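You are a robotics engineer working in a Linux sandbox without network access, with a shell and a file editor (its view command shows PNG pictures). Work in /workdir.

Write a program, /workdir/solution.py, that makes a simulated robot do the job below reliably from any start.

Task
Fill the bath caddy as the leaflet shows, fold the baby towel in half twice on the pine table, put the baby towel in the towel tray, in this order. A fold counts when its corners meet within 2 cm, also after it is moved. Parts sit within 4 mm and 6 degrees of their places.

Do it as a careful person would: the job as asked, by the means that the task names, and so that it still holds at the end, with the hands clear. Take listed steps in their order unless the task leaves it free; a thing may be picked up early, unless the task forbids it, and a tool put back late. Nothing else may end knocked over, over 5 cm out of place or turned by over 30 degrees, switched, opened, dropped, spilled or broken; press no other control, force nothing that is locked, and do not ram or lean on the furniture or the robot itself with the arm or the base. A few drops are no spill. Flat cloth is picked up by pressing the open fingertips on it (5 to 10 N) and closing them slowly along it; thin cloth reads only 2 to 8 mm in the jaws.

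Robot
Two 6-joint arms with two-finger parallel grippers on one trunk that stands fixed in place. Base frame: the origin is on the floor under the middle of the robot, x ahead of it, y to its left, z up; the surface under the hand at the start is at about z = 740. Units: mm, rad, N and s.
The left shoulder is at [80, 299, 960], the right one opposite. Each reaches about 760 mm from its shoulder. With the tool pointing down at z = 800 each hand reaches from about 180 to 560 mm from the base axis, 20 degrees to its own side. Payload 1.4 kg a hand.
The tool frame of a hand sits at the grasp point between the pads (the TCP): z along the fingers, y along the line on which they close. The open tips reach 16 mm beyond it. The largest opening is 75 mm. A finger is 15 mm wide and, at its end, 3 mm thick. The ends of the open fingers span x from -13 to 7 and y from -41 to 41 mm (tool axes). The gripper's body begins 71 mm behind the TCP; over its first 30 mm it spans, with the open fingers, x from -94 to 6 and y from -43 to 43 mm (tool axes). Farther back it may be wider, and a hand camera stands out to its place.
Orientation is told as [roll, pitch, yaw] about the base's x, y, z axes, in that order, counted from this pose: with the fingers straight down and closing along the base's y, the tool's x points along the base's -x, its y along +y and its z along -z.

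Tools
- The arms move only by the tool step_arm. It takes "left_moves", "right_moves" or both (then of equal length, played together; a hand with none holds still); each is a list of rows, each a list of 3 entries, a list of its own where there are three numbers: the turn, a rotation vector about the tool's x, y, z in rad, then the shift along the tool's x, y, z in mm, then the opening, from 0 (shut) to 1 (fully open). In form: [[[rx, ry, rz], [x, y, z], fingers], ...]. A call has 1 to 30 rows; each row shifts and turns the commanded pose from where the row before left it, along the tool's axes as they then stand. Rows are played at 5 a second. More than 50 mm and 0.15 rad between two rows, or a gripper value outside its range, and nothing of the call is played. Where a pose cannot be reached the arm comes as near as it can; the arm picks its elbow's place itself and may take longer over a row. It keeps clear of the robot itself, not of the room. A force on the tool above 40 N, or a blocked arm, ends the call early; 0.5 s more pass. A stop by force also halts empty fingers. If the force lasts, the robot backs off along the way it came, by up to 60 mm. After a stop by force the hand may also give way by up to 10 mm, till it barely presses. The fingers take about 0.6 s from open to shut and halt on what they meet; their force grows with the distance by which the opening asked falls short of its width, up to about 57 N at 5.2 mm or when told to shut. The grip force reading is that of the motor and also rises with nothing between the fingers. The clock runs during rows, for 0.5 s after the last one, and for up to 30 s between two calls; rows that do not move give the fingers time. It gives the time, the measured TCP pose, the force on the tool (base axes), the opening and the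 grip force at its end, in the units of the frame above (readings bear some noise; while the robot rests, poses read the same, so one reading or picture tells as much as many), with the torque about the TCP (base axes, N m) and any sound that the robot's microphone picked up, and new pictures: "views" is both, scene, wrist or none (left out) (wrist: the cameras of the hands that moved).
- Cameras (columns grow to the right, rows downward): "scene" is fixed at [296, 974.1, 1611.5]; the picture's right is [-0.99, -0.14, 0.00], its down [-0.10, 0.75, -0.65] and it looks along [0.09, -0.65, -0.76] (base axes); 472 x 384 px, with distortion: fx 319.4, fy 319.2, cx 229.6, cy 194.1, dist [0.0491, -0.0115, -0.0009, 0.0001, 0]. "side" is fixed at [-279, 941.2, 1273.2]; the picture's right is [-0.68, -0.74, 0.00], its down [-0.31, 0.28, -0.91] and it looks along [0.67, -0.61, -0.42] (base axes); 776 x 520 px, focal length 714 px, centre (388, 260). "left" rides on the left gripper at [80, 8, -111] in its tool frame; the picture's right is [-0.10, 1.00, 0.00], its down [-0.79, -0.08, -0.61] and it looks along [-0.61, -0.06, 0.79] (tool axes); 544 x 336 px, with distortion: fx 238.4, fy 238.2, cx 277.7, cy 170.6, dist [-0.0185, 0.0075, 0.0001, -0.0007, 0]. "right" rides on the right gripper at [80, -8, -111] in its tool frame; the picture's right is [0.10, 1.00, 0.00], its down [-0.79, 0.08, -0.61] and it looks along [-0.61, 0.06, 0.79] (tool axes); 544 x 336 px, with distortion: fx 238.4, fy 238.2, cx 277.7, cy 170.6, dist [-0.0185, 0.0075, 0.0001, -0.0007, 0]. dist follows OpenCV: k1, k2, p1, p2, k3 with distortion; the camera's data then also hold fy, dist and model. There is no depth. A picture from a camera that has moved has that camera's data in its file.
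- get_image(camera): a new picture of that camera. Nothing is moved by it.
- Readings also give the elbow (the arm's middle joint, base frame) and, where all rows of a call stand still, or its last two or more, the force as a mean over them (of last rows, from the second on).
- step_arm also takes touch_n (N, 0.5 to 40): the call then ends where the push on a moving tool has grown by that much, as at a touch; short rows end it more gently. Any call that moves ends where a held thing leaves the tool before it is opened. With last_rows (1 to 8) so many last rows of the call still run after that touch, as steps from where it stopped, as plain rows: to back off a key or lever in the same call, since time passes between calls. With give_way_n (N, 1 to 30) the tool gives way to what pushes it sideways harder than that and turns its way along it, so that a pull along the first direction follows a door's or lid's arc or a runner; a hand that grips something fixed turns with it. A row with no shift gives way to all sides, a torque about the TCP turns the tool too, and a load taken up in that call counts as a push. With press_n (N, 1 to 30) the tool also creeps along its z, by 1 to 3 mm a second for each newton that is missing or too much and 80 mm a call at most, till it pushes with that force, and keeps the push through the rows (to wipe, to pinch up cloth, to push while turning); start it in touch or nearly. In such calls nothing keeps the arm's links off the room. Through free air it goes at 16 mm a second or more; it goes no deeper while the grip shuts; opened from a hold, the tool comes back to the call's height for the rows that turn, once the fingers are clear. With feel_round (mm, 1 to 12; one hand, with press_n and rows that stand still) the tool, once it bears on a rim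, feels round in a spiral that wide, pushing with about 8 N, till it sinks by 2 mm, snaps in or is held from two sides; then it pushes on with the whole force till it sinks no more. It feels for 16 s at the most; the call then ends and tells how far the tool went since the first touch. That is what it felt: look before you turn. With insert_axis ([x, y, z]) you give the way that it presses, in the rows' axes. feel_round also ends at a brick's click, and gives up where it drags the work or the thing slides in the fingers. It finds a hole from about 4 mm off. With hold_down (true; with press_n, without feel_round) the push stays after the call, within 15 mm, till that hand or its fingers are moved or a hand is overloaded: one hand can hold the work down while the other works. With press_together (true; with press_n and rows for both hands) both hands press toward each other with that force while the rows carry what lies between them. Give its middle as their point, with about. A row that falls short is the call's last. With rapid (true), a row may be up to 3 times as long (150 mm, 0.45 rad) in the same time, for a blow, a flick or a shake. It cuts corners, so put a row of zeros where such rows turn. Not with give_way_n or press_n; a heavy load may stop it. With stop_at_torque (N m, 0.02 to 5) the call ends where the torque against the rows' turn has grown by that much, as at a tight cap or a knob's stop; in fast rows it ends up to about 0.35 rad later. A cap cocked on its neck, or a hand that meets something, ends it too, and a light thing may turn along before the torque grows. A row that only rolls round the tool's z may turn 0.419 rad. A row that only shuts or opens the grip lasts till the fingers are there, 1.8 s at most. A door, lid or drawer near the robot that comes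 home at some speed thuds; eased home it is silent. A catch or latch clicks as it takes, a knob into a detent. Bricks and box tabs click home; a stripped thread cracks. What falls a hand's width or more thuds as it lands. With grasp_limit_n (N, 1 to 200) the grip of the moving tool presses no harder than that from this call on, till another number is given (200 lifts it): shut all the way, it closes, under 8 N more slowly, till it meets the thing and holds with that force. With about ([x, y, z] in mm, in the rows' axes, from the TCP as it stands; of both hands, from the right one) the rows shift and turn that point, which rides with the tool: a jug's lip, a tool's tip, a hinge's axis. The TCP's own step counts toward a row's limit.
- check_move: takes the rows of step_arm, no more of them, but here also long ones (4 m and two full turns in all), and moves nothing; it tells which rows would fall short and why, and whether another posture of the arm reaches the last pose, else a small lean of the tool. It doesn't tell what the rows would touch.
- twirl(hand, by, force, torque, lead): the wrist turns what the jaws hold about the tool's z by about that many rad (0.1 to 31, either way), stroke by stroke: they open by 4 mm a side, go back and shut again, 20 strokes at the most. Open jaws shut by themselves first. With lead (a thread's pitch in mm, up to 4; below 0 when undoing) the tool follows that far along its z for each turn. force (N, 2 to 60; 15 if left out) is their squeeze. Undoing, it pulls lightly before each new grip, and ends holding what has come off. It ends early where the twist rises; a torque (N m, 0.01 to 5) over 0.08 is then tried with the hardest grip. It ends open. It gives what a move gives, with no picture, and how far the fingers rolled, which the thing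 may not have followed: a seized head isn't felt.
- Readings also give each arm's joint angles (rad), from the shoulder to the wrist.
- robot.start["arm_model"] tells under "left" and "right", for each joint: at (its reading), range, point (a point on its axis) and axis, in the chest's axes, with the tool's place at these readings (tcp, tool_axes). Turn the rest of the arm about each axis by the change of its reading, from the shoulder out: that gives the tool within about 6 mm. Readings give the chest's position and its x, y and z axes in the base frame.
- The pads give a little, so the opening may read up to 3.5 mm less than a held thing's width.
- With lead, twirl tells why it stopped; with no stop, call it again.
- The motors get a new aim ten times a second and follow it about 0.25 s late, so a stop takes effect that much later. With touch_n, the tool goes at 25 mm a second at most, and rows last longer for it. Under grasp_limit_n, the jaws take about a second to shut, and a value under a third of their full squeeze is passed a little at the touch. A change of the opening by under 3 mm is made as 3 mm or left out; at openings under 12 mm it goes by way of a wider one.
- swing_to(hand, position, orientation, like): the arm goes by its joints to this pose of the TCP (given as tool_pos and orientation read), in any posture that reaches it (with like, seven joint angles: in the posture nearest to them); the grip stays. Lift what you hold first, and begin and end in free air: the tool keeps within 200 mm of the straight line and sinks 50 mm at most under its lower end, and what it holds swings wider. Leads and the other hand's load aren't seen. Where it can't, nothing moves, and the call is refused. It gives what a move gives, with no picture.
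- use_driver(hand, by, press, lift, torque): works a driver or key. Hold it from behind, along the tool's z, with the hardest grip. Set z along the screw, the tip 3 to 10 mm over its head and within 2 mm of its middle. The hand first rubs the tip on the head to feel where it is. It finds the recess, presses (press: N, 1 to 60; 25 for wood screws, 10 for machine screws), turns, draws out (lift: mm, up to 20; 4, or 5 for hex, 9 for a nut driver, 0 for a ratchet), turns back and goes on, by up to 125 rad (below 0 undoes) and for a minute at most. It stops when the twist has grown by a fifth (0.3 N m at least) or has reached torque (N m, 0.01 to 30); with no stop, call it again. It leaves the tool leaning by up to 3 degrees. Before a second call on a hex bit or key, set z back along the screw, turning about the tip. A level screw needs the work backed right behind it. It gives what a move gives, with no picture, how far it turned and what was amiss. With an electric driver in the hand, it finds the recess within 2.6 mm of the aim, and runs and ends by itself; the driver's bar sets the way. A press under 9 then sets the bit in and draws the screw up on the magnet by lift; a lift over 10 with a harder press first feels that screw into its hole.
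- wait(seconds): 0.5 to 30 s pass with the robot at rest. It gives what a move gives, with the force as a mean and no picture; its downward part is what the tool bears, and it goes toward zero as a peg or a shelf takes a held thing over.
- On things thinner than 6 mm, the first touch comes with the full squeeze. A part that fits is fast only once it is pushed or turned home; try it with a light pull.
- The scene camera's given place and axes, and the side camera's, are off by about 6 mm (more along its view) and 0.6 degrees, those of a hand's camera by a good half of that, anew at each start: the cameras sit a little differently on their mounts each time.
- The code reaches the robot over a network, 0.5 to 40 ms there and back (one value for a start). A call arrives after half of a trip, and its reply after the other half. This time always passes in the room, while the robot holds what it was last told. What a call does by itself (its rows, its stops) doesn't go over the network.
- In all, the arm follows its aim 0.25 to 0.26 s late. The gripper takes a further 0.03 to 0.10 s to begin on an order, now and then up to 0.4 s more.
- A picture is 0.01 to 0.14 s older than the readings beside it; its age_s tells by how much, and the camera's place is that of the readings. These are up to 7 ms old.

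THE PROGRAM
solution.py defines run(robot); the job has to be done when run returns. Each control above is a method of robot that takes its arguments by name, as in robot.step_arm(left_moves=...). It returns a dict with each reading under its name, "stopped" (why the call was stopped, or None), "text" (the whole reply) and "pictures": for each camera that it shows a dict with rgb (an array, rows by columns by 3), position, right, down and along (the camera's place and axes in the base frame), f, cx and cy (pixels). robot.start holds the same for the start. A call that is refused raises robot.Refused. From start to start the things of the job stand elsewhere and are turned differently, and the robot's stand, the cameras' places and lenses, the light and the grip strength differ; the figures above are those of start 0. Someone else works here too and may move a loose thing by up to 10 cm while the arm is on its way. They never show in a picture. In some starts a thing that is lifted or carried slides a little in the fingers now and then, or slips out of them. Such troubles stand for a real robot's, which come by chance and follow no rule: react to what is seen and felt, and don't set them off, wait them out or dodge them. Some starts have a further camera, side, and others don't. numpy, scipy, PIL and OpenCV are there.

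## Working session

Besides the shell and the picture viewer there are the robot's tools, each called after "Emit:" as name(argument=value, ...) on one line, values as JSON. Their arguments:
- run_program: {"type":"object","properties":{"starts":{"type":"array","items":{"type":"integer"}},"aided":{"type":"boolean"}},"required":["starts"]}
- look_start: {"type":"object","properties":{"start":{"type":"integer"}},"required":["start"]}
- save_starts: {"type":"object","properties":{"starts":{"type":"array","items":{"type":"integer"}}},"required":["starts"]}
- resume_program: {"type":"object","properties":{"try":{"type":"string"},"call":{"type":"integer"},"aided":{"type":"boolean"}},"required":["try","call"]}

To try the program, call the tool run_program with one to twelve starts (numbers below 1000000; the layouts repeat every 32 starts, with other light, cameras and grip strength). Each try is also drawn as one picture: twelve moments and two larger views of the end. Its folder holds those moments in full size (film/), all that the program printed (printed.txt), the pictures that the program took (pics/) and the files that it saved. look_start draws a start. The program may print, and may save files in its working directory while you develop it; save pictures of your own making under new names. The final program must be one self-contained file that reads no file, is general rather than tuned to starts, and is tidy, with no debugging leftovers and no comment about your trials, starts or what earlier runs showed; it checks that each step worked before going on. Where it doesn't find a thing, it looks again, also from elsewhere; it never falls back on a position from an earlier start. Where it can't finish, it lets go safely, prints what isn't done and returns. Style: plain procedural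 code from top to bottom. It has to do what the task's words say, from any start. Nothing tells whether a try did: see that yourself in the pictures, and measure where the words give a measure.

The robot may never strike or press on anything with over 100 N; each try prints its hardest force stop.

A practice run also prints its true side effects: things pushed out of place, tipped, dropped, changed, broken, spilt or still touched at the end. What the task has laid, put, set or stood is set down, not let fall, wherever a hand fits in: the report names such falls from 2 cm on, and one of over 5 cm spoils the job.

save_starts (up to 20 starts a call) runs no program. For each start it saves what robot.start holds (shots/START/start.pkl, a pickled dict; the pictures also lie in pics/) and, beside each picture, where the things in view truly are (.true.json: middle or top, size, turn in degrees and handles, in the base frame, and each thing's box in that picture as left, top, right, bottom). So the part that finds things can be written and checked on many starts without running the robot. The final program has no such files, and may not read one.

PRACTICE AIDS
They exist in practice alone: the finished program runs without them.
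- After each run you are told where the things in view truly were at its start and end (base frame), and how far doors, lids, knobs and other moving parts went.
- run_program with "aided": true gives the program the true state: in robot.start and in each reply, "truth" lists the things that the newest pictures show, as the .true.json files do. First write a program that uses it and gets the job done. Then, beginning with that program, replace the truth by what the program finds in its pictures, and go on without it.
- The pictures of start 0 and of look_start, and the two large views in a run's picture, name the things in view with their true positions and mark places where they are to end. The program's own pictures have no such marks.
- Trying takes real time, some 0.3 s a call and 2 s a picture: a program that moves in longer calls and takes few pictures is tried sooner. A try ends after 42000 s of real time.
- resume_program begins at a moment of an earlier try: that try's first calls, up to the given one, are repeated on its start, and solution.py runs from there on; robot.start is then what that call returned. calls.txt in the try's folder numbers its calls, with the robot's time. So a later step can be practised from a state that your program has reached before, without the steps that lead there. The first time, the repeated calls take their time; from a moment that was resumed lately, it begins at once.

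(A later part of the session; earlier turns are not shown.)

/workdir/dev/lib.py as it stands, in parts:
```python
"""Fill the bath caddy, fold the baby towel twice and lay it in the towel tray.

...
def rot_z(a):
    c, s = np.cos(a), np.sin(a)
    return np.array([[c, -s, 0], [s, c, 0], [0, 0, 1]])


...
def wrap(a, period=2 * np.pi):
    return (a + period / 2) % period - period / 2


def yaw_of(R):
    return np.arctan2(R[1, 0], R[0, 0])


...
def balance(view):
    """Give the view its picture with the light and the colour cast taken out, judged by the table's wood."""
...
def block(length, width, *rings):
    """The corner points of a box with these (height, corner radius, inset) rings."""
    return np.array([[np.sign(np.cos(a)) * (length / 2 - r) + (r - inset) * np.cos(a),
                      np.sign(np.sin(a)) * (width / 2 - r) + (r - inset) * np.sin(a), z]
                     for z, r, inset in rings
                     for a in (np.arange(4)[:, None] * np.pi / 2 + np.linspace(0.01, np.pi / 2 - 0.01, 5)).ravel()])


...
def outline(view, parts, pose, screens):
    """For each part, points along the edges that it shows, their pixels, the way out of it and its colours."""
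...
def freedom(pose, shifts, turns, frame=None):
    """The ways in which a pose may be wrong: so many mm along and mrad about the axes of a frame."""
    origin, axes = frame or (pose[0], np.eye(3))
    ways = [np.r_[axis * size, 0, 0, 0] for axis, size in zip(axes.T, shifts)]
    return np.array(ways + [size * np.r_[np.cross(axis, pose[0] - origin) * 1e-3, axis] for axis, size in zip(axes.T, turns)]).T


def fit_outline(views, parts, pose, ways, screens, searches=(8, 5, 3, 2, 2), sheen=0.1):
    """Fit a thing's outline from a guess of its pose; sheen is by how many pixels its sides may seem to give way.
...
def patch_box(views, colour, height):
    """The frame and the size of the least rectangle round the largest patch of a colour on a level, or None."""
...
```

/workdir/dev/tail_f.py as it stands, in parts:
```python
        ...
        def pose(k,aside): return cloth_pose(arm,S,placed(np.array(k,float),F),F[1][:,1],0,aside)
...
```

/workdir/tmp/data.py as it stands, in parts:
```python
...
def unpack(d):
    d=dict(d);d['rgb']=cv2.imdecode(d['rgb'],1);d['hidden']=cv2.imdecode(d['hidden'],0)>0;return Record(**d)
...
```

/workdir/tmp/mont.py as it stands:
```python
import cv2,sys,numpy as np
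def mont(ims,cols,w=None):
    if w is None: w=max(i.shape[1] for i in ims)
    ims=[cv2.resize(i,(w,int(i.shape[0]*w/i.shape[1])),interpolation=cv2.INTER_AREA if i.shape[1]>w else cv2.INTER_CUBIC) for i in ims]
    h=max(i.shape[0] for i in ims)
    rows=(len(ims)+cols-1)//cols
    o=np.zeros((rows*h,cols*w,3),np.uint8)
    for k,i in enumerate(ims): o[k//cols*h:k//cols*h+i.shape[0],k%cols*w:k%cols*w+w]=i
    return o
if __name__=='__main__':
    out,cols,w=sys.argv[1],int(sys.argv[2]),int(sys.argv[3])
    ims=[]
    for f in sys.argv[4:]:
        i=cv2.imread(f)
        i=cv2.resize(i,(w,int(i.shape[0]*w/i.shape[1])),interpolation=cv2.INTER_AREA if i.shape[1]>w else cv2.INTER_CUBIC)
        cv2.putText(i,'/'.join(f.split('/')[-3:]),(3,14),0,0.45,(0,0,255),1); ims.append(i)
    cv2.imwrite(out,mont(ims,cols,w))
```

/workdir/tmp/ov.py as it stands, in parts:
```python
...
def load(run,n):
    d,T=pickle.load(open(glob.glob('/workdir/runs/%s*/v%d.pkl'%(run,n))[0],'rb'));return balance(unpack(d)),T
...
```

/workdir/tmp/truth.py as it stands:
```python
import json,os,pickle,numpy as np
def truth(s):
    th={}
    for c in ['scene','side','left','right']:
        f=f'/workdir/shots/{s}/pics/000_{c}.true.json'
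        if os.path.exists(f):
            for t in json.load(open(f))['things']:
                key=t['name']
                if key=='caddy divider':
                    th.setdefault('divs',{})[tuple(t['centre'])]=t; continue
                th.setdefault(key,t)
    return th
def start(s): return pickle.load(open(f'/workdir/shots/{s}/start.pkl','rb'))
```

```bash
cd /workdir && sed -n 1,164p src/p3_see.py; sed -n 1,100p src/p2_cam.py
```

```text
# ------------------------------------------------------------ seeing things
# A thing is a list of convex parts, each with its corner points and its colours.

WOOD = np.float32([0.8, 0.675, 0.49])
HUES = {"yellow": (49, 9, 0.62), "orange": (21, 9, 0.66), "red": (0, 9, 0.52), "pink": (341, 11, 0.34),
        "lilac": (295, 50, 0.14), "blue": (216, 11, 0.42), "sky": (196, 14, 0.25), "teal": (165, 28, 0.24),
        "green": (108, 24, 0.42), "purple": (267, 22, 0.17), "beech": (32, 7, 0.47), "pine": (35, 9, 0.24)}


def ramp(values, middle, width):
    return np.clip((values - middle) / width + 0.5, 0, 1)


def balance(view):
    """Give the view its picture with the light and the colour cast taken out, judged by the table's wood."""
    soft = cv2.GaussianBlur(view.rgb.astype(np.float32), (0, 0), 0.6) / 255
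    hue, saturation, value = cv2.split(cv2.cvtColor(soft, cv2.COLOR_RGB2HSV))
    wood = (hue > 22) & (hue < 48) & (saturation > 0.25) & (saturation < 0.62) & (value > 0.25) & ~view.hidden
    if (wood & (value < 0.97)).sum() > 1500:
        wood &= value < 0.97
    wood &= value > 0.8 * np.percentile(value[wood], 60) if wood.sum() > 500 else False
    view.image = soft * (WOOD / np.median(soft[wood], 0) if wood.any() else 1)
    view.hsv, view.maps = cv2.split(cv2.cvtColor(view.image, cv2.COLOR_RGB2HSV)), {}
    return view


def colour_map(view, colours, roughly=False):
    """How much each pixel has the first of some colours; the others count half."""
    if (colours, roughly) not in view.maps:
        hue, saturation, value = view.hsv
        if " " in colours:
            first, other = colours.split(" ", 1)
            chart = np.maximum(colour_map(view, first, roughly), 0.5 * colour_map(view, other))
        elif colours == "white":
            chart = ramp(-saturation, -0.28 if roughly else -0.2, 0.1) * ramp(value, 0.42, 0.15)
        else:
            middle, width, least = np.multiply(HUES[colours], (1, 1, 0.55)) + (0, 20, 0) if roughly else HUES[colours]
            chart = ramp(-np.abs(wrap(hue - middle, 360)), -width, 6) * ramp(saturation, least, 0.12) * ramp(value, 0.14, 0.08)
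        view.maps[colours, roughly] = chart.astype(np.float32)
    return view.maps[colours, roughly]


def turned(*rings, sides=28):
    """The corner points of a turned shape with these (height, radius) rings."""
    angles = np.linspace(0, 2 * np.pi, sides, endpoint=False)
    return np.array([[r * np.cos(a), r * np.sin(a), z] for z, r in rings for a in angles]) * [1.003, 1.003, 1]


def oval(centre, radii):
    angles = np.linspace(-np.pi / 2, np.pi / 2, 11)
    return turned(*zip(np.sin(angles), np.cos(angles)), sides=20) * 1.005 * np.array(radii) + centre


def block(length, width, *rings):
    """The corner points of a box with these (height, corner radius, inset) rings."""
    return np.array([[np.sign(np.cos(a)) * (length / 2 - r) + (r - inset) * np.cos(a),
                      np.sign(np.sin(a)) * (width / 2 - r) + (r - inset) * np.sin(a), z]
                     for z, r, inset in rings
                     for a in (np.arange(4)[:, None] * np.pi / 2 + np.linspace(0.01, np.pi / 2 - 0.01, 5)).ravel()])


def plate(length, width, height):
    return np.array([[x * length / 2, y * width / 2, z] for x in (-1, 1) for y in (-1, 1) for z in (0, height)])


def facing(view, parts, pose):
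    """The parts, a plate as those of its faces that are not seen from behind or so slantwise that they shine."""
    points, colours = parts[0]
    if len(points) > 8:
        return parts
    eye = placed(view.p, invert(pose))
    faces = [points[list(face)] for face in ((1, 5, 7, 3), (0, 2, 6, 4), (0, 1, 3, 2), (4, 6, 7, 5), (0, 4, 5, 1), (2, 3, 7, 6))]
    return [(face, colours) for face in faces if unit(face.mean(0) - points.mean(0)) @ unit(eye - face.mean(0)) > 0.13]


def hulls(view, parts, pose):
    """For each part, the corner points that bound it in the picture, and their pixels."""
    found = []
    for points, _ in parts:
        local = (placed(points, pose) - view.p) @ view.R
        order = cv2.convexHull(np.float32(local[:, :2] / np.maximum(local[:, 2:], 1)), returnPoints=False)[:, 0]
        found.append((points[order], project(view, placed(points[order], pose))))
    return found


def silhouette(view, parts, pose, grow=0):
    mask = np.zeros(view.hidden.shape, np.uint8)
    for _, pixels in hulls(view, parts, pose):
        cv2.fillPoly(mask, [np.int32(pixels * 4)], 1, shift=2)
    return cv2.dilate(mask, np.ones((2 * grow + 1, 2 * grow + 1))) > 0


def outline(view, parts, pose, screens):
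    """For each part, points along the edges that it shows, their pixels, the way out of it and its colours."""
    parts = facing(view, parts, pose)
    rims = hulls(view, parts, pose)
    depths = [np.linalg.norm(placed(points.mean(0), pose) - view.p) for points, _ in parts]
    edges = []
    for k, (points, pixels) in enumerate(rims):
        points, pixels = np.vstack([points, points[:1]]), np.vstack([pixels, pixels[:1]])
        run = np.r_[0, np.cumsum(np.linalg.norm(np.diff(pixels, axis=0), axis=1) + 1e-6)]
        at = np.linspace(0, run[-1], int(np.clip(run[-1] / 2.5, 12, 160)), endpoint=False)
        points, before, after = (np.column_stack([np.interp(at + lead, run, axis, period=run[-1]) for axis in points.T])
                                 for lead in (0, -0.7, 0.7))
        pixels = project(view, placed(points, pose))
        along = project(view, placed(after, pose)) - project(view, placed(before, pose))
        outward = along[:, ::-1] * [1, -1] / (np.linalg.norm(along, axis=1)[:, None] + 1e-9)
        keep = in_sight(view, pixels, 4) & ~screened(view.p, placed(points, pose), screens)
        for j, (_, other) in enumerate(rims):
            if j != k and (depths[j] < depths[k] or parts[j][1] == parts[k][1]):
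                keep &= np.array([cv2.pointPolygonTest(np.float32(other), spot, True) < -0.8 for spot in pixels.tolist()])
        edges.append((points[keep], pixels[keep], outward[keep], parts[k][1]))
    return edges


def find_edges(view, colours, pixels, outward, search):
    """How far out from each pixel the picture shows the edge of a part, and how sure that is (0 to 1)."""
    offsets = np.arange(-search - 3, search + 3.01, 0.5)
    spots = pixels[:, None] + offsets[:, None] * outward[:, None]
    along = outward[:, None, ::-1] * [1, -1]
    profiles = sum(sample(view.image, spots + k * along) for k in (-1, 0, 1)) / 3
    change = np.linalg.norm(profiles[:, 7:-3] - profiles[:, 3:-7], axis=2)
    colour = np.array([sample(colour_map(view, colours), spots), 0.5 * sample(colour_map(view, colours, True), spots)])
    fitting = 0.15 + np.clip(np.maximum(colour[..., :-10], 0.8 * colour[..., 3:-7]) - colour[..., 10:], 0, 0.85).max(0)
    worth = np.minimum(change / 0.12, 1) * fitting
    peak = np.zeros(change.shape, bool)
    peak[:, 1:-1] = (change[:, 1:-1] >= change[:, :-2]) & (change[:, 1:-1] > change[:, 2:])
    k = (peak * worth * (1 + change) * (1 - 0.3 * np.abs(offsets[5:-5]) / search)).argmax(1).clip(1, change.shape[1] - 2)
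    i = np.arange(len(k))
    a, b, c = change[i, k - 1], change[i, k], change[i, k + 1]
    return offsets[5 + k] + 0.25 * np.clip((a - c) / (a - 2 * b + c - 1e-6), -1, 1), (peak * worth)[i, k]


def freedom(pose, shifts, turns, frame=None):
    """The ways in which a pose may be wrong: so many mm along and mrad about the axes of a frame."""
    origin, axes = frame or (pose[0], np.eye(3))
    ways = [np.r_[axis * size, 0, 0, 0] for axis, size in zip(axes.T, shifts)]
    return np.array(ways + [size * np.r_[np.cross(axis, pose[0] - origin) * 1e-3, axis] for axis, size in zip(axes.T, turns)]).T


def fit_outline(views, parts, pose, ways, screens, searches=(8, 5, 3, 2, 2), sheen=0.1):
    """Fit a thing's outline from a guess of its pose; sheen is by how many pixels its sides may seem to give way.
    Gives the pose, the share of the outline in sight that the pictures bear out, and the number of points in sight."""
    change = np.zeros(8)
    for search in searches:
        at = shifted(pose, ways @ change[:6])
        rows, gaps, weights, plain = [], [], [], []
        for view in views:
            for points, pixels, outward, colours in outline(view, parts, at, screens):
                if len(points):
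                    found, sure = find_edges(view, colours, pixels, outward, search)
                    moves = [((project(view, placed(points, shifted(at, 0.05 * e))) - pixels) * outward).sum(1) / 0.05 for e in np.eye(6)]
                    rows.append(np.c_[np.column_stack(moves) @ ways, np.full(len(sure), 0.3), sheen * outward[:, 0] ** 2])
                    gaps.append(rows[-1][:, 6:] @ change[6:] - found)
                    weights.append(sure)
                    plain.append(np.full(len(sure), 0.3 if colours == "beech" else 1))
        if sum(map(len, gaps)) < 12:
            return pose, 0.0, 0
        J, gaps, weights = np.vstack(rows), np.concatenate(gaps), np.concatenate(weights)
        step = robust_step(J, gaps, max(search / 3.5, 0.55), np.eye(8), change, weights / 2)[0]
        change += step
    agree = (np.abs(gaps + J @ step) < 1.1) * np.minimum(weights / 0.4, 1)
    return shifted(pose, ways @ change[:6]), np.average(agree, weights=np.concatenate(plain)), len(agree)

# ------------------------------------------------------------------- cameras

def view_of(picture):
    u, _, vt = np.linalg.svd(np.array([picture["right"], picture["down"], picture["along"]], float).T)
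    return Record(rgb=np.ascontiguousarray(picture["rgb"]), p=np.array(picture["position"], float), R=u @ vt,
                  focal=np.array([picture["f"], picture.get("fy", picture["f"])], float),
                  centre=np.array([picture["cx"], picture["cy"]], float),
                  dist=np.array(picture.get("dist", np.zeros(5)), float),
                  hidden=np.zeros(picture["rgb"].shape[:2], bool))


def project(view, points, pose=None):
    """Pixels of points; those behind or far beside the camera land far outside the picture."""
    p, R = pose or (view.p, view.R)
    local = (np.reshape(points, (-1, 3)) - p) @ R
    depth = np.maximum(local[:, 2], 1.0)
    x, y = local[:, 0] / depth, local[:, 1] / depth
    k1, k2, p1, p2 = view.dist[:4]
    r2 = np.minimum(x * x + y * y, 2.5)
    k = 1 + k1 * r2 + k2 * r2 * r2
    xy = np.c_[x * (k + 2 * p1 * y.clip(-2, 2) + 2 * p2 * x.clip(-2, 2)) + p2 * r2,
               y * (k + 2 * p1 * y.clip(-2, 2) + 2 * p2 * x.clip(-2, 2)) + p1 * r2]
    return xy.clip(-30, 30) * view.focal + view.centre


def on_level(view, pixels, z):
    """Where the rays through pixels meet the height z."""
    K = np.array([[view.focal[0], 0, view.centre[0]], [0, view.focal[1], view.centre[1]], [0, 0, 1]])
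    xy = cv2.undistortPoints(np.reshape(pixels, (-1, 1, 2)).astype(float), K, view.dist)[:, 0]
    rays = np.c_[xy, np.ones(len(xy))] @ view.R.T
    return view.p + rays * ((z - view.p[2]) / np.minimum(rays[:, 2], -0.02))[:, None]


def sample(image, pixels):
    """Values of a float image between its pixels."""
    grid = np.reshape(pixels, (len(pixels), -1, 2)).astype(np.float32)
    values = cv2.remap(image, grid[..., 0], grid[..., 1], cv2.INTER_LINEAR, borderMode=cv2.BORDER_REPLICATE)
    return values.reshape(np.shape(pixels)[:-1] + image.shape[2:])


def in_sight(view, pixels, border=3):
    height, width = view.hidden.shape
    col, row = np.moveaxis(np.asarray(pixels), -1, 0)
    inside = (col >= border) & (col < width - border) & (row >= border) & (row < height - border)
    return inside & ~view.hidden[row.clip(0, height - 1).astype(int), col.clip(0, width - 1).astype(int)]


def from_above(view, image, centre, size, z, scale):
    """The image as a map of the level z (rows along y, columns along x), and where that is in sight."""
    x, y = np.meshgrid(*(centre[k] + (np.arange(int(size[k] / scale)) - (int(size[k] / scale) - 1) / 2) * scale for k in (0, 1)))
    pixels = project(view, np.stack([x, y, np.full_like(x, z)], -1)).reshape(*x.shape, 2)
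    return sample(image, pixels), in_sight(view, pixels, 1)


def gripper_mask(rgb):
    """The pixels of the black gripper, which reaches into the picture from below."""
    soft = cv2.GaussianBlur(rgb, (5, 5), 0).astype(np.float32)
    light, spread = soft.max(2), soft.max(2) - soft.min(2)
    limit = 0.42 * np.percentile(light[:len(light) // 2], 70)
    dark = cv2.morphologyEx(((light < limit) & (spread < 0.45 * limit)).astype(np.uint8), cv2.MORPH_OPEN, np.ones((3, 3)))
    labels = cv2.connectedComponents(dark)[1]
    counts = np.bincount(labels[-30:, labels.shape[1] // 3:-labels.shape[1] // 3].ravel(), minlength=2)
    return cv2.dilate((labels == counts[1:].argmax() + 1).astype(np.uint8), np.ones((7, 7))) > 0


def look(arm):
    """A new picture of the hand's camera, with its calibrated pose."""
    take_readings(arm, arm.robot.wait(seconds=0.5))
    view = view_of(arm.robot.get_image(camera=arm.hand)["pictures"][arm.hand])
    view.angles, view.tool = gear_angles(arm), tool_pose(arm)
    view.p, view.R = view.tool[0] + view.tool[1] @ arm.mount[0], view.tool[1] @ arm.mount[1]
    view.hidden = gripper_mask(view.rgb)
    return balance(view)


def shifted(pose, change):
    """A pose moved by change: a shift, and a turn in mrad about its own origin."""
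    return pose[0] + change[:3], rot(np.multiply(change[3:6], 1e-3)) @ pose[1]


def robust_step(J, residuals, scale, prior, prior_offset, worth=1.0):
    """The Gauss-Newton step under a Cauchy loss, and its information matrix."""
    step = np.zeros(J.shape[1])
    for _ in range(6):
        weights = worth / (1 + ((residuals + J @ step) / scale) ** 2) / scale ** 2
        information = J.T @ (J * weights[:, None])
        step = -np.linalg.solve(information + prior, J.T @ (weights * residuals) + prior @ prior_offset)
    return step, information


def strongest(profiles, offsets):
    """The place and height of each profile's peak; the height is 0 where it lies at an end."""
    best = profiles.argmax(1)
    k, i = best.clip(1, len(offsets) - 2), np.arange(len(best))
    a, b, c = profiles[i, k - 1], profiles[i, k], profiles[i, k + 1]
    place = offsets[k] + (offsets[1] - offsets[0]) * np.clip((a - c) / (2 * (a - 2 * b + c) - 1e-6), -1, 1)
    return place, np.where(best == k, b, 0)
```

```bash
cd /workdir && sed -n 1,58p src/p5_plan.py; sed -n 187,213p src/p5_plan.py; grep -n "^def " src/p4_things.py; cat tmp/tv.py; cat tmp/data.py | head -40; ls runs | tail -20; ls runs/059_start9 | head -40
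```

```text
# ------------------------------------------------------------------ planning

LEANS = np.arange(-1.3, 1.31, 0.1)
APPROACH = 70.0
GRIP_GAP, RELEASE_GAP = 7.0, 2.0
PALM = np.array([[x, y, -70, 17] for x in (-79, -56, -32, -9) for y in (-28, 0, 28)] + [[-44, 0, z, 33] for z in (-100, -130, -166)]
                + [[x, 8, -125, 16] for x in (5, 30, 55)] + [[88, 8, -118, 23]], float)


def finger_spheres(opening):
    """Spheres (x, y, z, radius) that fill the two fingers."""
    spheres = []
    for z in (14.5, 10, 5, 0, -6, -13, -21, -30, -40, -52):
        radius = np.interp(z, [-47, -27, -7, 3, 16], [23, 15, 9, 6, 3]) / 2
        back = np.interp(z, [-48, -42, -33, -7, 16], [-93, -63, -45, -23, -5])
        spheres += [[x, side * (opening / 2 + radius), z, radius] for side in (1, -1)
                    for x in np.linspace(back + radius, 7 - radius, int((7 - back) / max(2 * radius, 7)) + 2)]
    return np.array(spheres)


def hand_spheres(opening):
    return np.vstack([finger_spheres(opening), PALM])


def arm_spheres(arm, q, spheres):
    """The tool's spheres and those of the wrist and forearm, in the room."""
    p, R, points, axes = chain(arm, q + arm.offsets)
    links = [[*points[4] - 63 * axes[4], 42], [*points[3], 48], [*0.7 * points[3] + 0.3 * points[2], 45]]
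    return np.vstack([np.c_[spheres[:, :3] @ R.T + p, spheres[:, 3]], links])


def bodies(world, but=()):
    """The pose and solids of all that is known to stand about."""
    found = [((np.zeros(3), np.eye(3)), ROBOT_SOLIDS), (world.caddy, CADDY_SOLIDS), *world.stands.values()]
    if world.leaflet is not None:
        found.append(((world.leaflet[0], world.leaflet[1] @ rot_y(np.arctan(LEAFLET_SLOPE))), [LEAFLET_SOLID]))
    return found + [(thing.pose, thing.solids) for thing in world.things
                    if thing.pose is not None and all(thing is not other for other in but)]


def obstacles(world, but=()):
    return gather(bodies(world, but))


def in_caddy(world, point):
    return np.abs(placed(point, invert(world.caddy))[:2] / [133, 71]).max() < 1


def grip_gap(world, thing):
    """How far from each side of a thing the open jaws come down."""
    return 4.0 if in_caddy(world, thing.pose[0]) and not thing.socket else GRIP_GAP


def lowest(spheres):
    return (spheres[:, 2] - spheres[:, 3]).min()

def raised(arm, q, spheres, height):
    """A posture above the given one in which the spheres are over a height, leaning as far as that takes."""
    p, R = forward(arm, q + arm.offsets)
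    turn = rot_z(heading(arm, p))
    for lean in sorted(np.arange(-0.7, 0.91, 0.05), key=abs):
        leaned = turn @ rot_y(-lean) @ turn.T @ R
        rise = max(height - p[2] - ((spheres[:, :3] @ leaned[2]) - spheres[:, 3]).min(), 0)
        above = motors_for(arm, p + rise * UP, leaned)
        if slack(above) > 0.02:
            return above
    return q


def route(arm, solids, spheres, goal, least):
    """Postures to a goal on the lowest way over a least height that keeps the spheres clear."""
    def gap(q):
        body = arm_spheres(arm, q, spheres)
        return min(clearance(body, solids), lowest(body) - TABLE)

    wanted, ways = min(22, gap(arm.q) - 2, gap(goal) - 2), []
    for height in np.arange(least, TABLE + 231, 20):
        stops = [arm.q, raised(arm, arm.q, spheres, height), raised(arm, goal, spheres, height), goal]
        legs = [joint_line(a, b, 0.06) for a, b in zip(stops, stops[1:])]
        ways.append((min(min(map(gap, legs[0] + legs[2])) - wanted, min(map(gap, legs[1])) - 22), legs))
        if ways[-1][0] >= 0:
            break
    return max(ways, key=lambda way: way[0])[1]
12:def new_thing(name, place, parts, solids, grips, **traits):
18:def bottle(name, colours, x, r, h):
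25:def divider(name, x):
31:def leaflet_parts():
63:def is_upright(pose):
67:def probe_scores(views, probes, spots, turn):
79:def grid(centre, half_x, half_y, step):
83:def colour_spots(views, thing, height, known):
102:def colour_probes(thing):
108:def fit_resting(views, thing, pose, spread, screens, doubt=1):
119:def search_thing(views, thing, tip, others, hints):
143:def find_leaflet(views):
# tv.py RUN:n,n ... : zoomed crops of saved hand views round the towel, upright
from data import *
from mont import mont
ims=[]
for arg in sys.argv[1:]:
    run,idx=arg.split(':')
    have=sorted(int(f.split('/v')[-1][:-4]) for f in glob.glob('/workdir/runs/%s/v*.pkl'%run))
    for n in idx.split(','):
        n=min(have,key=lambda k:abs(k-int(n)))
        v,T=pickle.load(open('/workdir/runs/%s/v%s.pkl'%(run,n),'rb'));v=unpack(v);im=v.rgb[...,::-1].copy()
        t=next((t for t in T if t['name']=='baby towel'),None)
        if t is None: continue
        px=project(v,np.array(t['corners'],float)).clip(0,[543,335]);m=(px.min(0)+px.max(0))/2;w=min(max(np.ptp(px,axis=0)*[1,1.33])*1.35+20,440);m=m.clip([w/2,w*.375],[544-w/2,336-w*.375])
        im=cv2.resize(cv2.getRectSubPix(im,(int(w),int(w*.75)),(float(m[0]),float(m[1]))),(400,300),interpolation=cv2.INTER_CUBIC)
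        for k,q in enumerate(project(v,np.array(t['own_corners'],float))):
            x,y=((q-m)*400/int(w)+[200,150]).clip(-999,999).astype(int);cv2.circle(im,(int(x),int(y)),2,[(0,255,0),(0,255,255),(0,0,255),(255,255,255)][k],-1)
        im=im[::-1,::-1].copy();cv2.putText(im,run[-2:]+' %d'%n,(5,15),0,.5,(0,0,255));ims.append(im)
cv2.imwrite('/workdir/tmp/a.png',mont(ims,min(4,len(ims))))
import sys,pickle,glob,json,cv2,numpy as np,os
sys.path[:0]=['/workdir/tmp','/workdir/dev']
from lib import *
from truth import truth,start
np.set_printoptions(precision=2,suppress=True,linewidth=200)
NAME={'yellow':'bath foam bottle','blue':'shampoo bottle','pink':'body milk bottle','green':'massage oil bottle','soap':'baby soap','jar':'cream jar','duck':'little duck','brush':'baby hairbrush','thermometer':'bath thermometer'}
def unpack(d):
    d=dict(d);d['rgb']=cv2.imdecode(d['rgb'],1);d['hidden']=cv2.imdecode(d['hidden'],0)>0;return Record(**d)
def pack(v):
    d={k:x for k,x in vars(v).items() if k in('rgb','hidden','p','R','focal','centre','dist','tool','angles')};d['rgb']=cv2.imencode('.png',v.rgb)[1];d['hidden']=cv2.imencode('.png',v.hidden.astype(np.uint8))[1];return d
def pose_of(t,name=''):
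    R=rot_z(np.radians(t['yaw']));p=np.array([*t['centre'][:2],t['foot_top_z'][0]],float)
    if 'hairbrush' in t['name']: p-=R[:,0]*3
    return p,R
def poses(s):
    T=truth(s%32);o={k:pose_of(T[n]) for k,n in NAME.items() if n in T}
    for i,d in enumerate(T['divs'].values()): o['divider%d'%i]=pose_of(d)
    o['caddy']=pose_of(T['bath caddy']);return o
def pic(f):
    j=json.load(open(f[:-4]+'.json'));j['rgb']=cv2.imread(f)[...,::-1];return view_of(j)
def hand_views(s):
    f='/workdir/tmp/hv%d.pkl'%s
    if not os.path.exists(f):
        d='/workdir/runs/044_start%d'%s;st=pickle.load(open(glob.glob(d+'/state*.pkl')[0],'rb'));L=Record(**st[0][0]);cad=st[1];out=[]
        for g in sorted(glob.glob(d+'/pics/*_left.png'))[1:10]:
            v=pic(g);v.hidden=gripper_mask(v.rgb);R=v.R@L.given_mount[1].T;p=v.p-R@L.given_mount[0]
            q=inverse(L,p+L.shift,R)
            if q is None: continue
            p,R=forward(L,q+L.offsets);v.p,v.R=p+R@L.mount[0],R@L.mount[1];v.tool=(p,R)
            (pc,Rc),sh,n,_=fit_caddy(v,cad,[4,4,4,8,8,8],(8,6,4,2,2))
            if sh>.7:
                T=cad[1]@Rc.T;v.p,v.R=cad[0]+T@(v.p-pc),T@v.R;out.append(pack(v))
        V=pickle.load(open(d+'/views.pkl','rb'))[0];out+=[V[k] for k in V if k[0]=='s']
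        pickle.dump(out,open(f,'wb'))
    return [unpack(d) for d in pickle.load(open(f,'rb'))]
STARTS=[34,35,38,40,43,44,16,18,52,53,60,31]
058_start9
059_start12
059_start15
059_start18
059_start19
059_start20
059_start23
059_start26
059_start9
060_start26
061_start20
062_start20
063_start20
064_start20
065_start20
066_start20
067_start23
068_start23
069_start9
070_start18
calls.txt
film
film.png
log.txt
pics
printed.txt
solution.py
state101.pkl
state118.pkl
state128.pkl
state130.pkl
state134.pkl
state138.pkl
state154.pkl
state168.pkl
state170.pkl
state172.pkl
state174.pkl
state178.pkl
state54.pkl
state74.pkl
state87.pkl
state89.pkl
state91.pkl
state97.pkl
v105.pkl
v110.pkl
v114.pkl
v118.pkl
v124.pkl
v132.pkl
v142.pkl
v146.pkl
v150.pkl
v154.pkl
v158.pkl
v164.pkl
v183.pkl
v188.pkl
v192.pkl
```

```bash
cd /workdir && sed -n 108,118p src/p4_things.py; cat > tmp/y1.py <<'E'
from data import *
TR_=[(block(230,190,(0,18,0),(28,18,0)),"sky")]
for d in sorted(glob.glob('/workdir/runs/059*')):
    for f in sorted(glob.glob(d+'/v*.pkl'),key=lambda f:int(f.split('/v')[-1][:-4])):
        v,T=pickle.load(open(f,'rb'));v=balance(unpack(v));t=next((t for t in T if t['name']=='towel tray'),None)
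        if t is None: continue
        box=patch_box([v],'sky',28)
        if not(box and np.abs(np.sort(box[1])[::-1]-[232,192]).max()<14): continue
        (p,R),size=box;pose=(p,rot_z(wrap(yaw_of(R)+(size[0]<size[1])*np.pi/2,np.pi)));at=np.array(t.get('top') or t['centre'])[:2]
        fit,share,n=fit_outline([v],TR_,pose,freedom(pose,[10,10,.5],[3,3,60]),None,(10,6,3,2,2))
        print(d[-7:],f.split('/')[-1],'box',pose[0][:2]-at,'fit',fit[0][:2]-at,'%.1f'%np.degrees(wrap(yaw_of(fit[1])-np.radians(t['yaw']+90),np.pi)),'%.2f'%share,n,at)
print(t)
E
python3 tmp/y1.py
```

```text
def fit_resting(views, thing, pose, spread, screens, doubt=1):
    """Fit a resting thing in each picture; doubt is how far the cameras' heights and tilts may be off, in their usual errors.
    Gives the best picture's pose and share, the most points in sight, and how much all the pictures together speak for it."""
    tilt, rise = (5 * doubt, 1.5 * doubt) if is_upright(pose) else (120, 4)
    fits = [fit_outline([view], thing.parts, pose, freedom(pose, [spread, spread, rise], [tilt, tilt, 150]), screens, (12, 8, 5, 3, 2, 2))
            for view in views if in_sight(view, project(view, placed(thing.points, pose))).any()]
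    pose, share, _ = max(fits, key=lambda fit: (fit[1] - 0.3) * min(fit[2], 70), default=(pose, 0, 0))
    return Record(pose=pose, share=share, count=max((fit[2] for fit in fits), default=0),
                  support=sum((fit[1] - 0.3) * min(fit[2], 70) for fit in fits))


start12 v60.pkl box [-6.24 -0.23] fit [-6.05 -0.15] -0.1 1.00 117 [ 343. -177.]
start12 v68.pkl box [-6.26 -2.45] fit [-2.31 -2.21] 0.1 0.89 149 [ 343. -177.]
start12 v95.pkl box [-5.91 -1.87] fit [-2.23 -1.94] -0.0 0.86 147 [ 343. -177.]
start12 v138.pkl box [-4.02 -2.63] fit [-0.26 -2.69] 0.0 0.88 145 [ 343. -177.]
start12 v174.pkl box [-6.34 -2.42] fit [-2.48 -2.13] 0.1 0.84 144 [ 343. -177.]
start12 v186.pkl box [-4.09 -0.2 ] fit [-3.93 -0.47] -0.1 1.00 117 [ 343. -177.]
start12 v215.pkl box [-5.76 -1.94] fit [-1.92 -2.05] 0.1 0.79 136 [ 343. -177.]
start12 v227.pkl box [-3.88 -0.25] fit [-3.7   2.01] 0.0 0.91 120 [ 343. -177.]
start15 v58.pkl box [ 2.65 -5.62] fit [ 4.4  -3.57] -0.4 0.97 147 [ 398. -196.]
start15 v62.pkl box [-4.37 14.66] fit [-3.2  -4.68] -0.2 0.66 98 [ 398. -196.]
start15 v66.pkl box [ 0.59 -6.23] fit [ 6.73 -4.42] -0.2 0.87 134 [ 398. -196.]
start15 v89.pkl box [-3.44 13.64] fit [ 1.71 -2.39] 0.7 0.79 100 [ 398. -196.]
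start15 v93.pkl box [ 0.2  -4.51] fit [ 6.95 -4.51] -0.2 0.90 134 [ 398. -196.]
start15 v136.pkl box [ 1.06 -4.63] fit [ 7.46 -3.49] -0.5 0.75 122 [ 398. -196.]
start15 v169.pkl box [-5.32  8.17] fit [-6.3   6.14] -0.1 0.57 98 [ 400. -206.]
start15 v173.pkl box [-0.54 -5.54] fit [ 6.71 -4.62] -0.4 0.78 133 [ 400. -206.]
start15 v185.pkl box [ 1.44 -5.45] fit [ 3.47 -3.61] -0.5 0.98 148 [ 400. -206.]
start15 v214.pkl box [-2.29 -5.58] fit [ 6.22 -3.32] -0.2 0.80 104 [ 400. -206.]
start15 v226.pkl box [ 0.61 -4.88] fit [ 3.25 -2.83] -0.5 0.94 126 [ 400. -206.]
start18 v57.pkl box [-4.37 -9.1 ] fit [ 1.06 -7.6 ] 0.4 0.76 150 [ 381. -110.]
start18 v61.pkl box [-4.    8.65] fit [-2.18  3.75] 0.2 0.69 121 [ 381. -110.]
start18 v65.pkl box [-3.48 -6.24] fit [ 5.14 -4.01] 0.7 0.72 139 [ 381. -110.]
start18 v88.pkl box [-2.56  9.32] fit [-0.31  2.35] 0.5 0.69 128 [ 381. -110.]
start18 v92.pkl box [-5.38 -7.36] fit [ 3.5 -4.9] 0.7 0.72 138 [ 381. -110.]
start18 v136.pkl box [-6.37 13.06] fit [-4.02  4.65] 0.5 0.65 126 [ 381. -110.]
start18 v140.pkl box [-5.34 -7.68] fit [ 4.02 -5.78] 0.6 0.74 139 [ 381. -110.]
start18 v172.pkl box [-4.88  6.53] fit [-4.31  4.86] -0.6 0.66 127 [ 383. -113.]
start18 v176.pkl box [-5.67 -7.69] fit [ 2.7  -5.06] -0.3 0.77 141 [ 383. -113.]
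start18 v188.pkl box [-4.6  -8.83] fit [ 0.72 -7.63] -0.5 0.77 150 [ 383. -113.]
start18 v213.pkl box [-4.88  6.53] fit [-2.77  4.11] -1.1 0.69 127 [ 383. -113.]
start18 v229.pkl box [-2.64 -9.64] fit [ 2.67 -8.46] -0.5 0.73 141 [ 383. -113.]
start19 v67.pkl box [-7.63 -2.74] fit [ 6.73 -4.25] -2.4 0.65 124 [ 543. -216.]
start19 v71.pkl box [-11.86  12.08] fit [-12.69   7.21] -0.2 0.56 116 [ 543. -216.]
start19 v79.pkl box [-1.53  6.88] fit [-0.43 -3.75] 1.2 0.64 123 [ 543. -216.]
start19 v83.pkl box [-4.86 -1.18] fit [ 8.76 -5.24] -0.7 0.78 139 [ 543. -216.]
start19 v102.pkl box [-9.29 14.82] fit [-6.84 -4.6 ] -0.2 0.76 138 [ 543. -216.]
start19 v114.pkl box [-13.01  15.72] fit [-8.08  2.75] 3.3 0.35 131 [ 543. -216.]
start19 v122.pkl box [-5.36  7.62] fit [-2.69 -3.01] 1.1 0.60 123 [ 543. -216.]
start19 v126.pkl box [-5.15 -0.9 ] fit [ 8.19 -4.03] -0.8 0.78 130 [ 543. -216.]
start19 v140.pkl box [-0.53 -0.12] fit [ 1.79 -8.64] 0.7 0.63 105 [ 543. -216.]
start19 v150.pkl box [-9.12  9.8 ] fit [-9.66  4.55] -0.3 0.57 132 [ 543. -216.]
start19 v158.pkl box [-2.06  4.76] fit [-1.46 -5.06] 1.0 0.63 123 [ 543. -216.]
start19 v162.pkl box [-5.24  0.06] fit [ 8.26 -3.85] -0.7 0.72 129 [ 543. -216.]
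start19 v170.pkl box [-8.13 -1.84] fit [-2.1   0.18] -0.7 0.91 138 [ 543. -216.]
start19 v195.pkl box [-11.38  11.56] fit [-10.99   0.96] 1.3 0.60 128 [ 543. -216.]
start19 v203.pkl box [-3.97  6.5 ] fit [-2.84 -3.24] 0.8 0.66 122 [ 543. -216.]
start19 v207.pkl box [-6.91  0.49] fit [ 6.9  -2.05] -0.8 0.73 133 [ 543. -216.]
start19 v215.pkl box [-10.18  -1.71] fit [-0.9  -0.01] -0.8 0.87 140 [ 543. -216.]
start20 v61.pkl box [-2.47 -3.99] fit [ 2.25 -5.24] -0.1 0.92 145 [ 532. -398.]
start20 v77.pkl box [-0.67 -0.9 ] fit [-0.72 -3.45] 0.1 0.59 104 [ 532. -398.]
start20 v97.pkl box [-2.78  6.77] fit [-0.98  2.29] 0.2 0.60 124 [ 532. -398.]
start20 v122.pkl box [0.43 0.77] fit [-0.54 -2.29] 0.2 0.61 104 [ 532. -398.]
start20 v158.pkl box [ 0.77 -0.7 ] fit [ 0.58 -3.7 ] 0.0 0.58 104 [ 532. -398.]
start20 v166.pkl box [-3.21 -3.51] fit [ 1.44 -4.43] -0.2 0.92 145 [ 532. -398.]
start20 v195.pkl box [-5.93 -1.96] fit [ 1.21 -1.04] 0.0 0.63 117 [ 532. -398.]
start20 v203.pkl box [-1.73 -0.26] fit [-2.42 -2.64] -0.1 0.56 104 [ 532. -398.]
start20 v207.pkl box [-9. -3.] fit [-1.39 -0.95] -0.1 0.69 117 [ 532. -398.]
start23 v57.pkl box [ 1.09 -2.69] fit [ 7.21 -4.8 ] -0.0 0.74 125 [ 462. -248.]
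start23 v61.pkl box [-2.33 18.8 ] fit [-7.86  4.24] -0.2 0.57 94 [ 462. -248.]
start23 v73.pkl box [ 2.09 -1.66] fit [ 6.37 -4.19] -1.4 0.70 107 [ 462. -248.]
start23 v92.pkl box [ 0.99 15.64] fit [-3.59  1.62] -0.2 0.65 87 [ 462. -248.]
start23 v104.pkl box [ 3.66 20.18] fit [-5.08  2.97] -0.2 0.51 93 [ 462. -248.]
start23 v117.pkl box [ 2.52 -2.6 ] fit [ 4.7  -2.38] -0.3 0.84 116 [ 462. -248.]
start23 v141.pkl box [-1.63 19.22] fit [-5.18 11.56] -1.2 0.35 87 [ 462. -248.]
start23 v153.pkl box [ 3.1  -2.47] fit [ 5.65 -2.37] -0.3 0.82 115 [ 462. -248.]
start23 v157.pkl box [ 1.24 -1.82] fit [ 6.5  -1.82] -0.1 0.90 123 [ 462. -248.]
start23 v182.pkl box [-0.63 17.23] fit [-5.6   2.76] -0.5 0.53 94 [ 462. -248.]
start23 v194.pkl box [ 2.56 -1.15] fit [ 4.38 -0.72] -0.2 0.84 117 [ 462. -248.]
start23 v202.pkl box [ 0.04 -0.55] fit [1.94 0.92] -0.2 0.96 116 [ 462. -248.]
start26 v58.pkl box [-11.26  -7.02] fit [-6.67 -7.82] -0.4 0.90 125 [ 490. -232.]
start26 v74.pkl box [-8.07 -5.82] fit [  1.1 -11. ] -1.0 0.62 119 [ 490. -232.]
start26 v93.pkl box [-10.42   6.79] fit [-9.85 -0.95] 1.4 0.69 97 [ 490. -232.]
start26 v117.pkl box [-7. -5.] fit [  1.88 -10.35] -1.0 0.64 137 [ 490. -232.]
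start26 v153.pkl box [-7.18 -5.29] fit [  1.61 -10.72] -1.1 0.64 137 [ 490. -232.]
start26 v157.pkl box [-11.04  -7.25] fit [-5.94 -8.06] -0.7 0.85 123 [ 490. -232.]
start26 v194.pkl box [-7.85 -5.09] fit [-7.25 -5.46] -1.0 0.80 132 [ 490. -232.]
start26 v198.pkl box [-10.57  -7.22] fit [-4.68 -5.68] -0.0 0.79 123 [ 490. -232.]
_start9 v58.pkl box [-1.56 -3.34] fit [ 4.41 -0.98] -0.0 0.74 141 [ 494. -277.]
_start9 v74.pkl box [ 1.6  -2.44] fit [ 3.09 -3.12] -0.4 0.72 138 [ 494. -277.]
_start9 v118.pkl box [ 0.93 -2.31] fit [ 2.49 -3.04] -0.5 0.74 149 [ 494. -277.]
_start9 v154.pkl box [ 1.05 -2.48] fit [ 2.37 -2.82] -0.5 0.73 150 [ 494. -277.]
_start9 v158.pkl box [-2.04 -4.95] fit [ 9.9  -0.24] -0.3 0.70 135 [ 494. -277.]
_start9 v196.pkl box [ 0.17 -2.46] fit [ 1.65 -2.75] -0.4 0.73 149 [ 494. -277.]
_start9 v200.pkl box [-0.12 -3.07] fit [11.77  1.58] -0.2 0.75 102 [ 494. -277.]
{'name': 'towel tray', 'top': [494.0, -277.0, 744.0], 'size': [176.0, 216.0], 'yaw': -69.0}
```

```bash
cd /workdir && cat > tmp/y2.py <<'E'
from data import *
V=[]
for a in ['9/v58','9/v158','18/v57','19/v170','23/v157','26/v157','20/v61','15/v58','12/v60']:
    v,T=pickle.load(open('/workdir/runs/059_start%s.pkl'%a,'rb'));v=balance(unpack(v));(p,R),size=patch_box([v],'sky',28);V.append((v,(p,rot_z(wrap(yaw_of(R)+(size[0]<size[1])*np.pi/2,np.pi)))))
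for l,w,r,ins,h in [(230,190,18,0,28),(226,186,18,0,28),(222,182,18,0,28),(226,186,12,0,28),(226,186,24,0,28),(230,190,18,4,28),(226,186,18,4,28),(226,186,18,0,24),(226,186,18,0,32)]:
    M=[(block(l,w,(0,r,ins),(h,r,0)),"sky")];o=[fit_outline([v],M,pose,freedom(pose,[10,10,3],[10,10,60]),None,(10,6,3,2,2)) for v,pose in V]
    print(l,w,r,ins,h,np.array([x[1] for x in o]),'%.3f'%np.mean([x[1] for x in o]),'z',np.round([x[0][0][2]-740 for x in o]))
from mont import mont
ims=[]
for v,pose in V[:4]:
    M=[(block(230,190,(0,18,0),(28,18,0)),"sky")];f=fit_outline([v],M,pose,freedom(pose,[10,10,3],[10,10,60]),None,(10,6,3,2,2))[0]
    im=cv2.resize(v.rgb[...,::-1],None,fx=2,fy=2,interpolation=cv2.INTER_CUBIC)
    for q in outline(v,M,f,None)[0][1]: cv2.circle(im,tuple(int(x) for x in q*2+.5),1,(0,0,255),-1)
    ims.append(im)
cv2.imwrite('tmp/a.png',mont(ims,2,760))
E
python3 tmp/y2.py
```

```text
230 190 18 0 28 [0.87 0.9  0.88 0.96 0.94 0.97 0.94 0.97 0.99] 0.936 z [-5. -5. -5. -6. -3. -5. -5. -2.  1.]
226 186 18 0 28 [0.78 0.81 0.88 0.95 0.96 0.97 0.96 0.97 0.99] 0.919 z [-6. -5.  0. -2.  1. -1. -0.  2.  3.]
222 182 18 0 28 [0.77 0.82 0.97 0.94 0.94 0.98 0.95 0.96 0.98] 0.924 z [-3. -3.  2.  2.  6.  3.  5.  7.  8.]
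226 186 12 0 28 [0.78 0.9  0.77 0.92 0.93 0.92 0.92 0.97 0.98] 0.898 z [-6. -1.  2. -2.  1. -0. -0.  1.  3.]
226 186 24 0 28 [0.79 0.82 0.93 0.95 0.94 0.97 0.92 0.91 0.97] 0.912 z [-6. -4.  2. -1.  1.  0.  1.  2.  4.]
230 190 18 4 28 [0.88 0.91 0.97 0.91 0.96 0.97 0.95 0.99 0.99] 0.948 z [-2. -2. -3. -2. -2. -1.  0. -2.  1.]
226 186 18 4 28 [0.85 0.9  0.98 0.89 0.96 0.98 0.94 0.98 0.98] 0.941 z [2. 2. 2. 1. 3. 2. 4. 3. 3.]
226 186 18 0 24 [0.79 0.82 0.95 0.96 0.95 0.97 0.95 0.97 0.97] 0.926 z [-3. -3.  3.  1.  4.  2.  3.  5.  6.]
226 186 18 0 32 [0.79 0.8  0.79 0.95 0.93 0.97 0.94 0.96 1.  ] 0.903 z [-8. -6. -1. -6. -2. -4. -4. -1.  2.]
```

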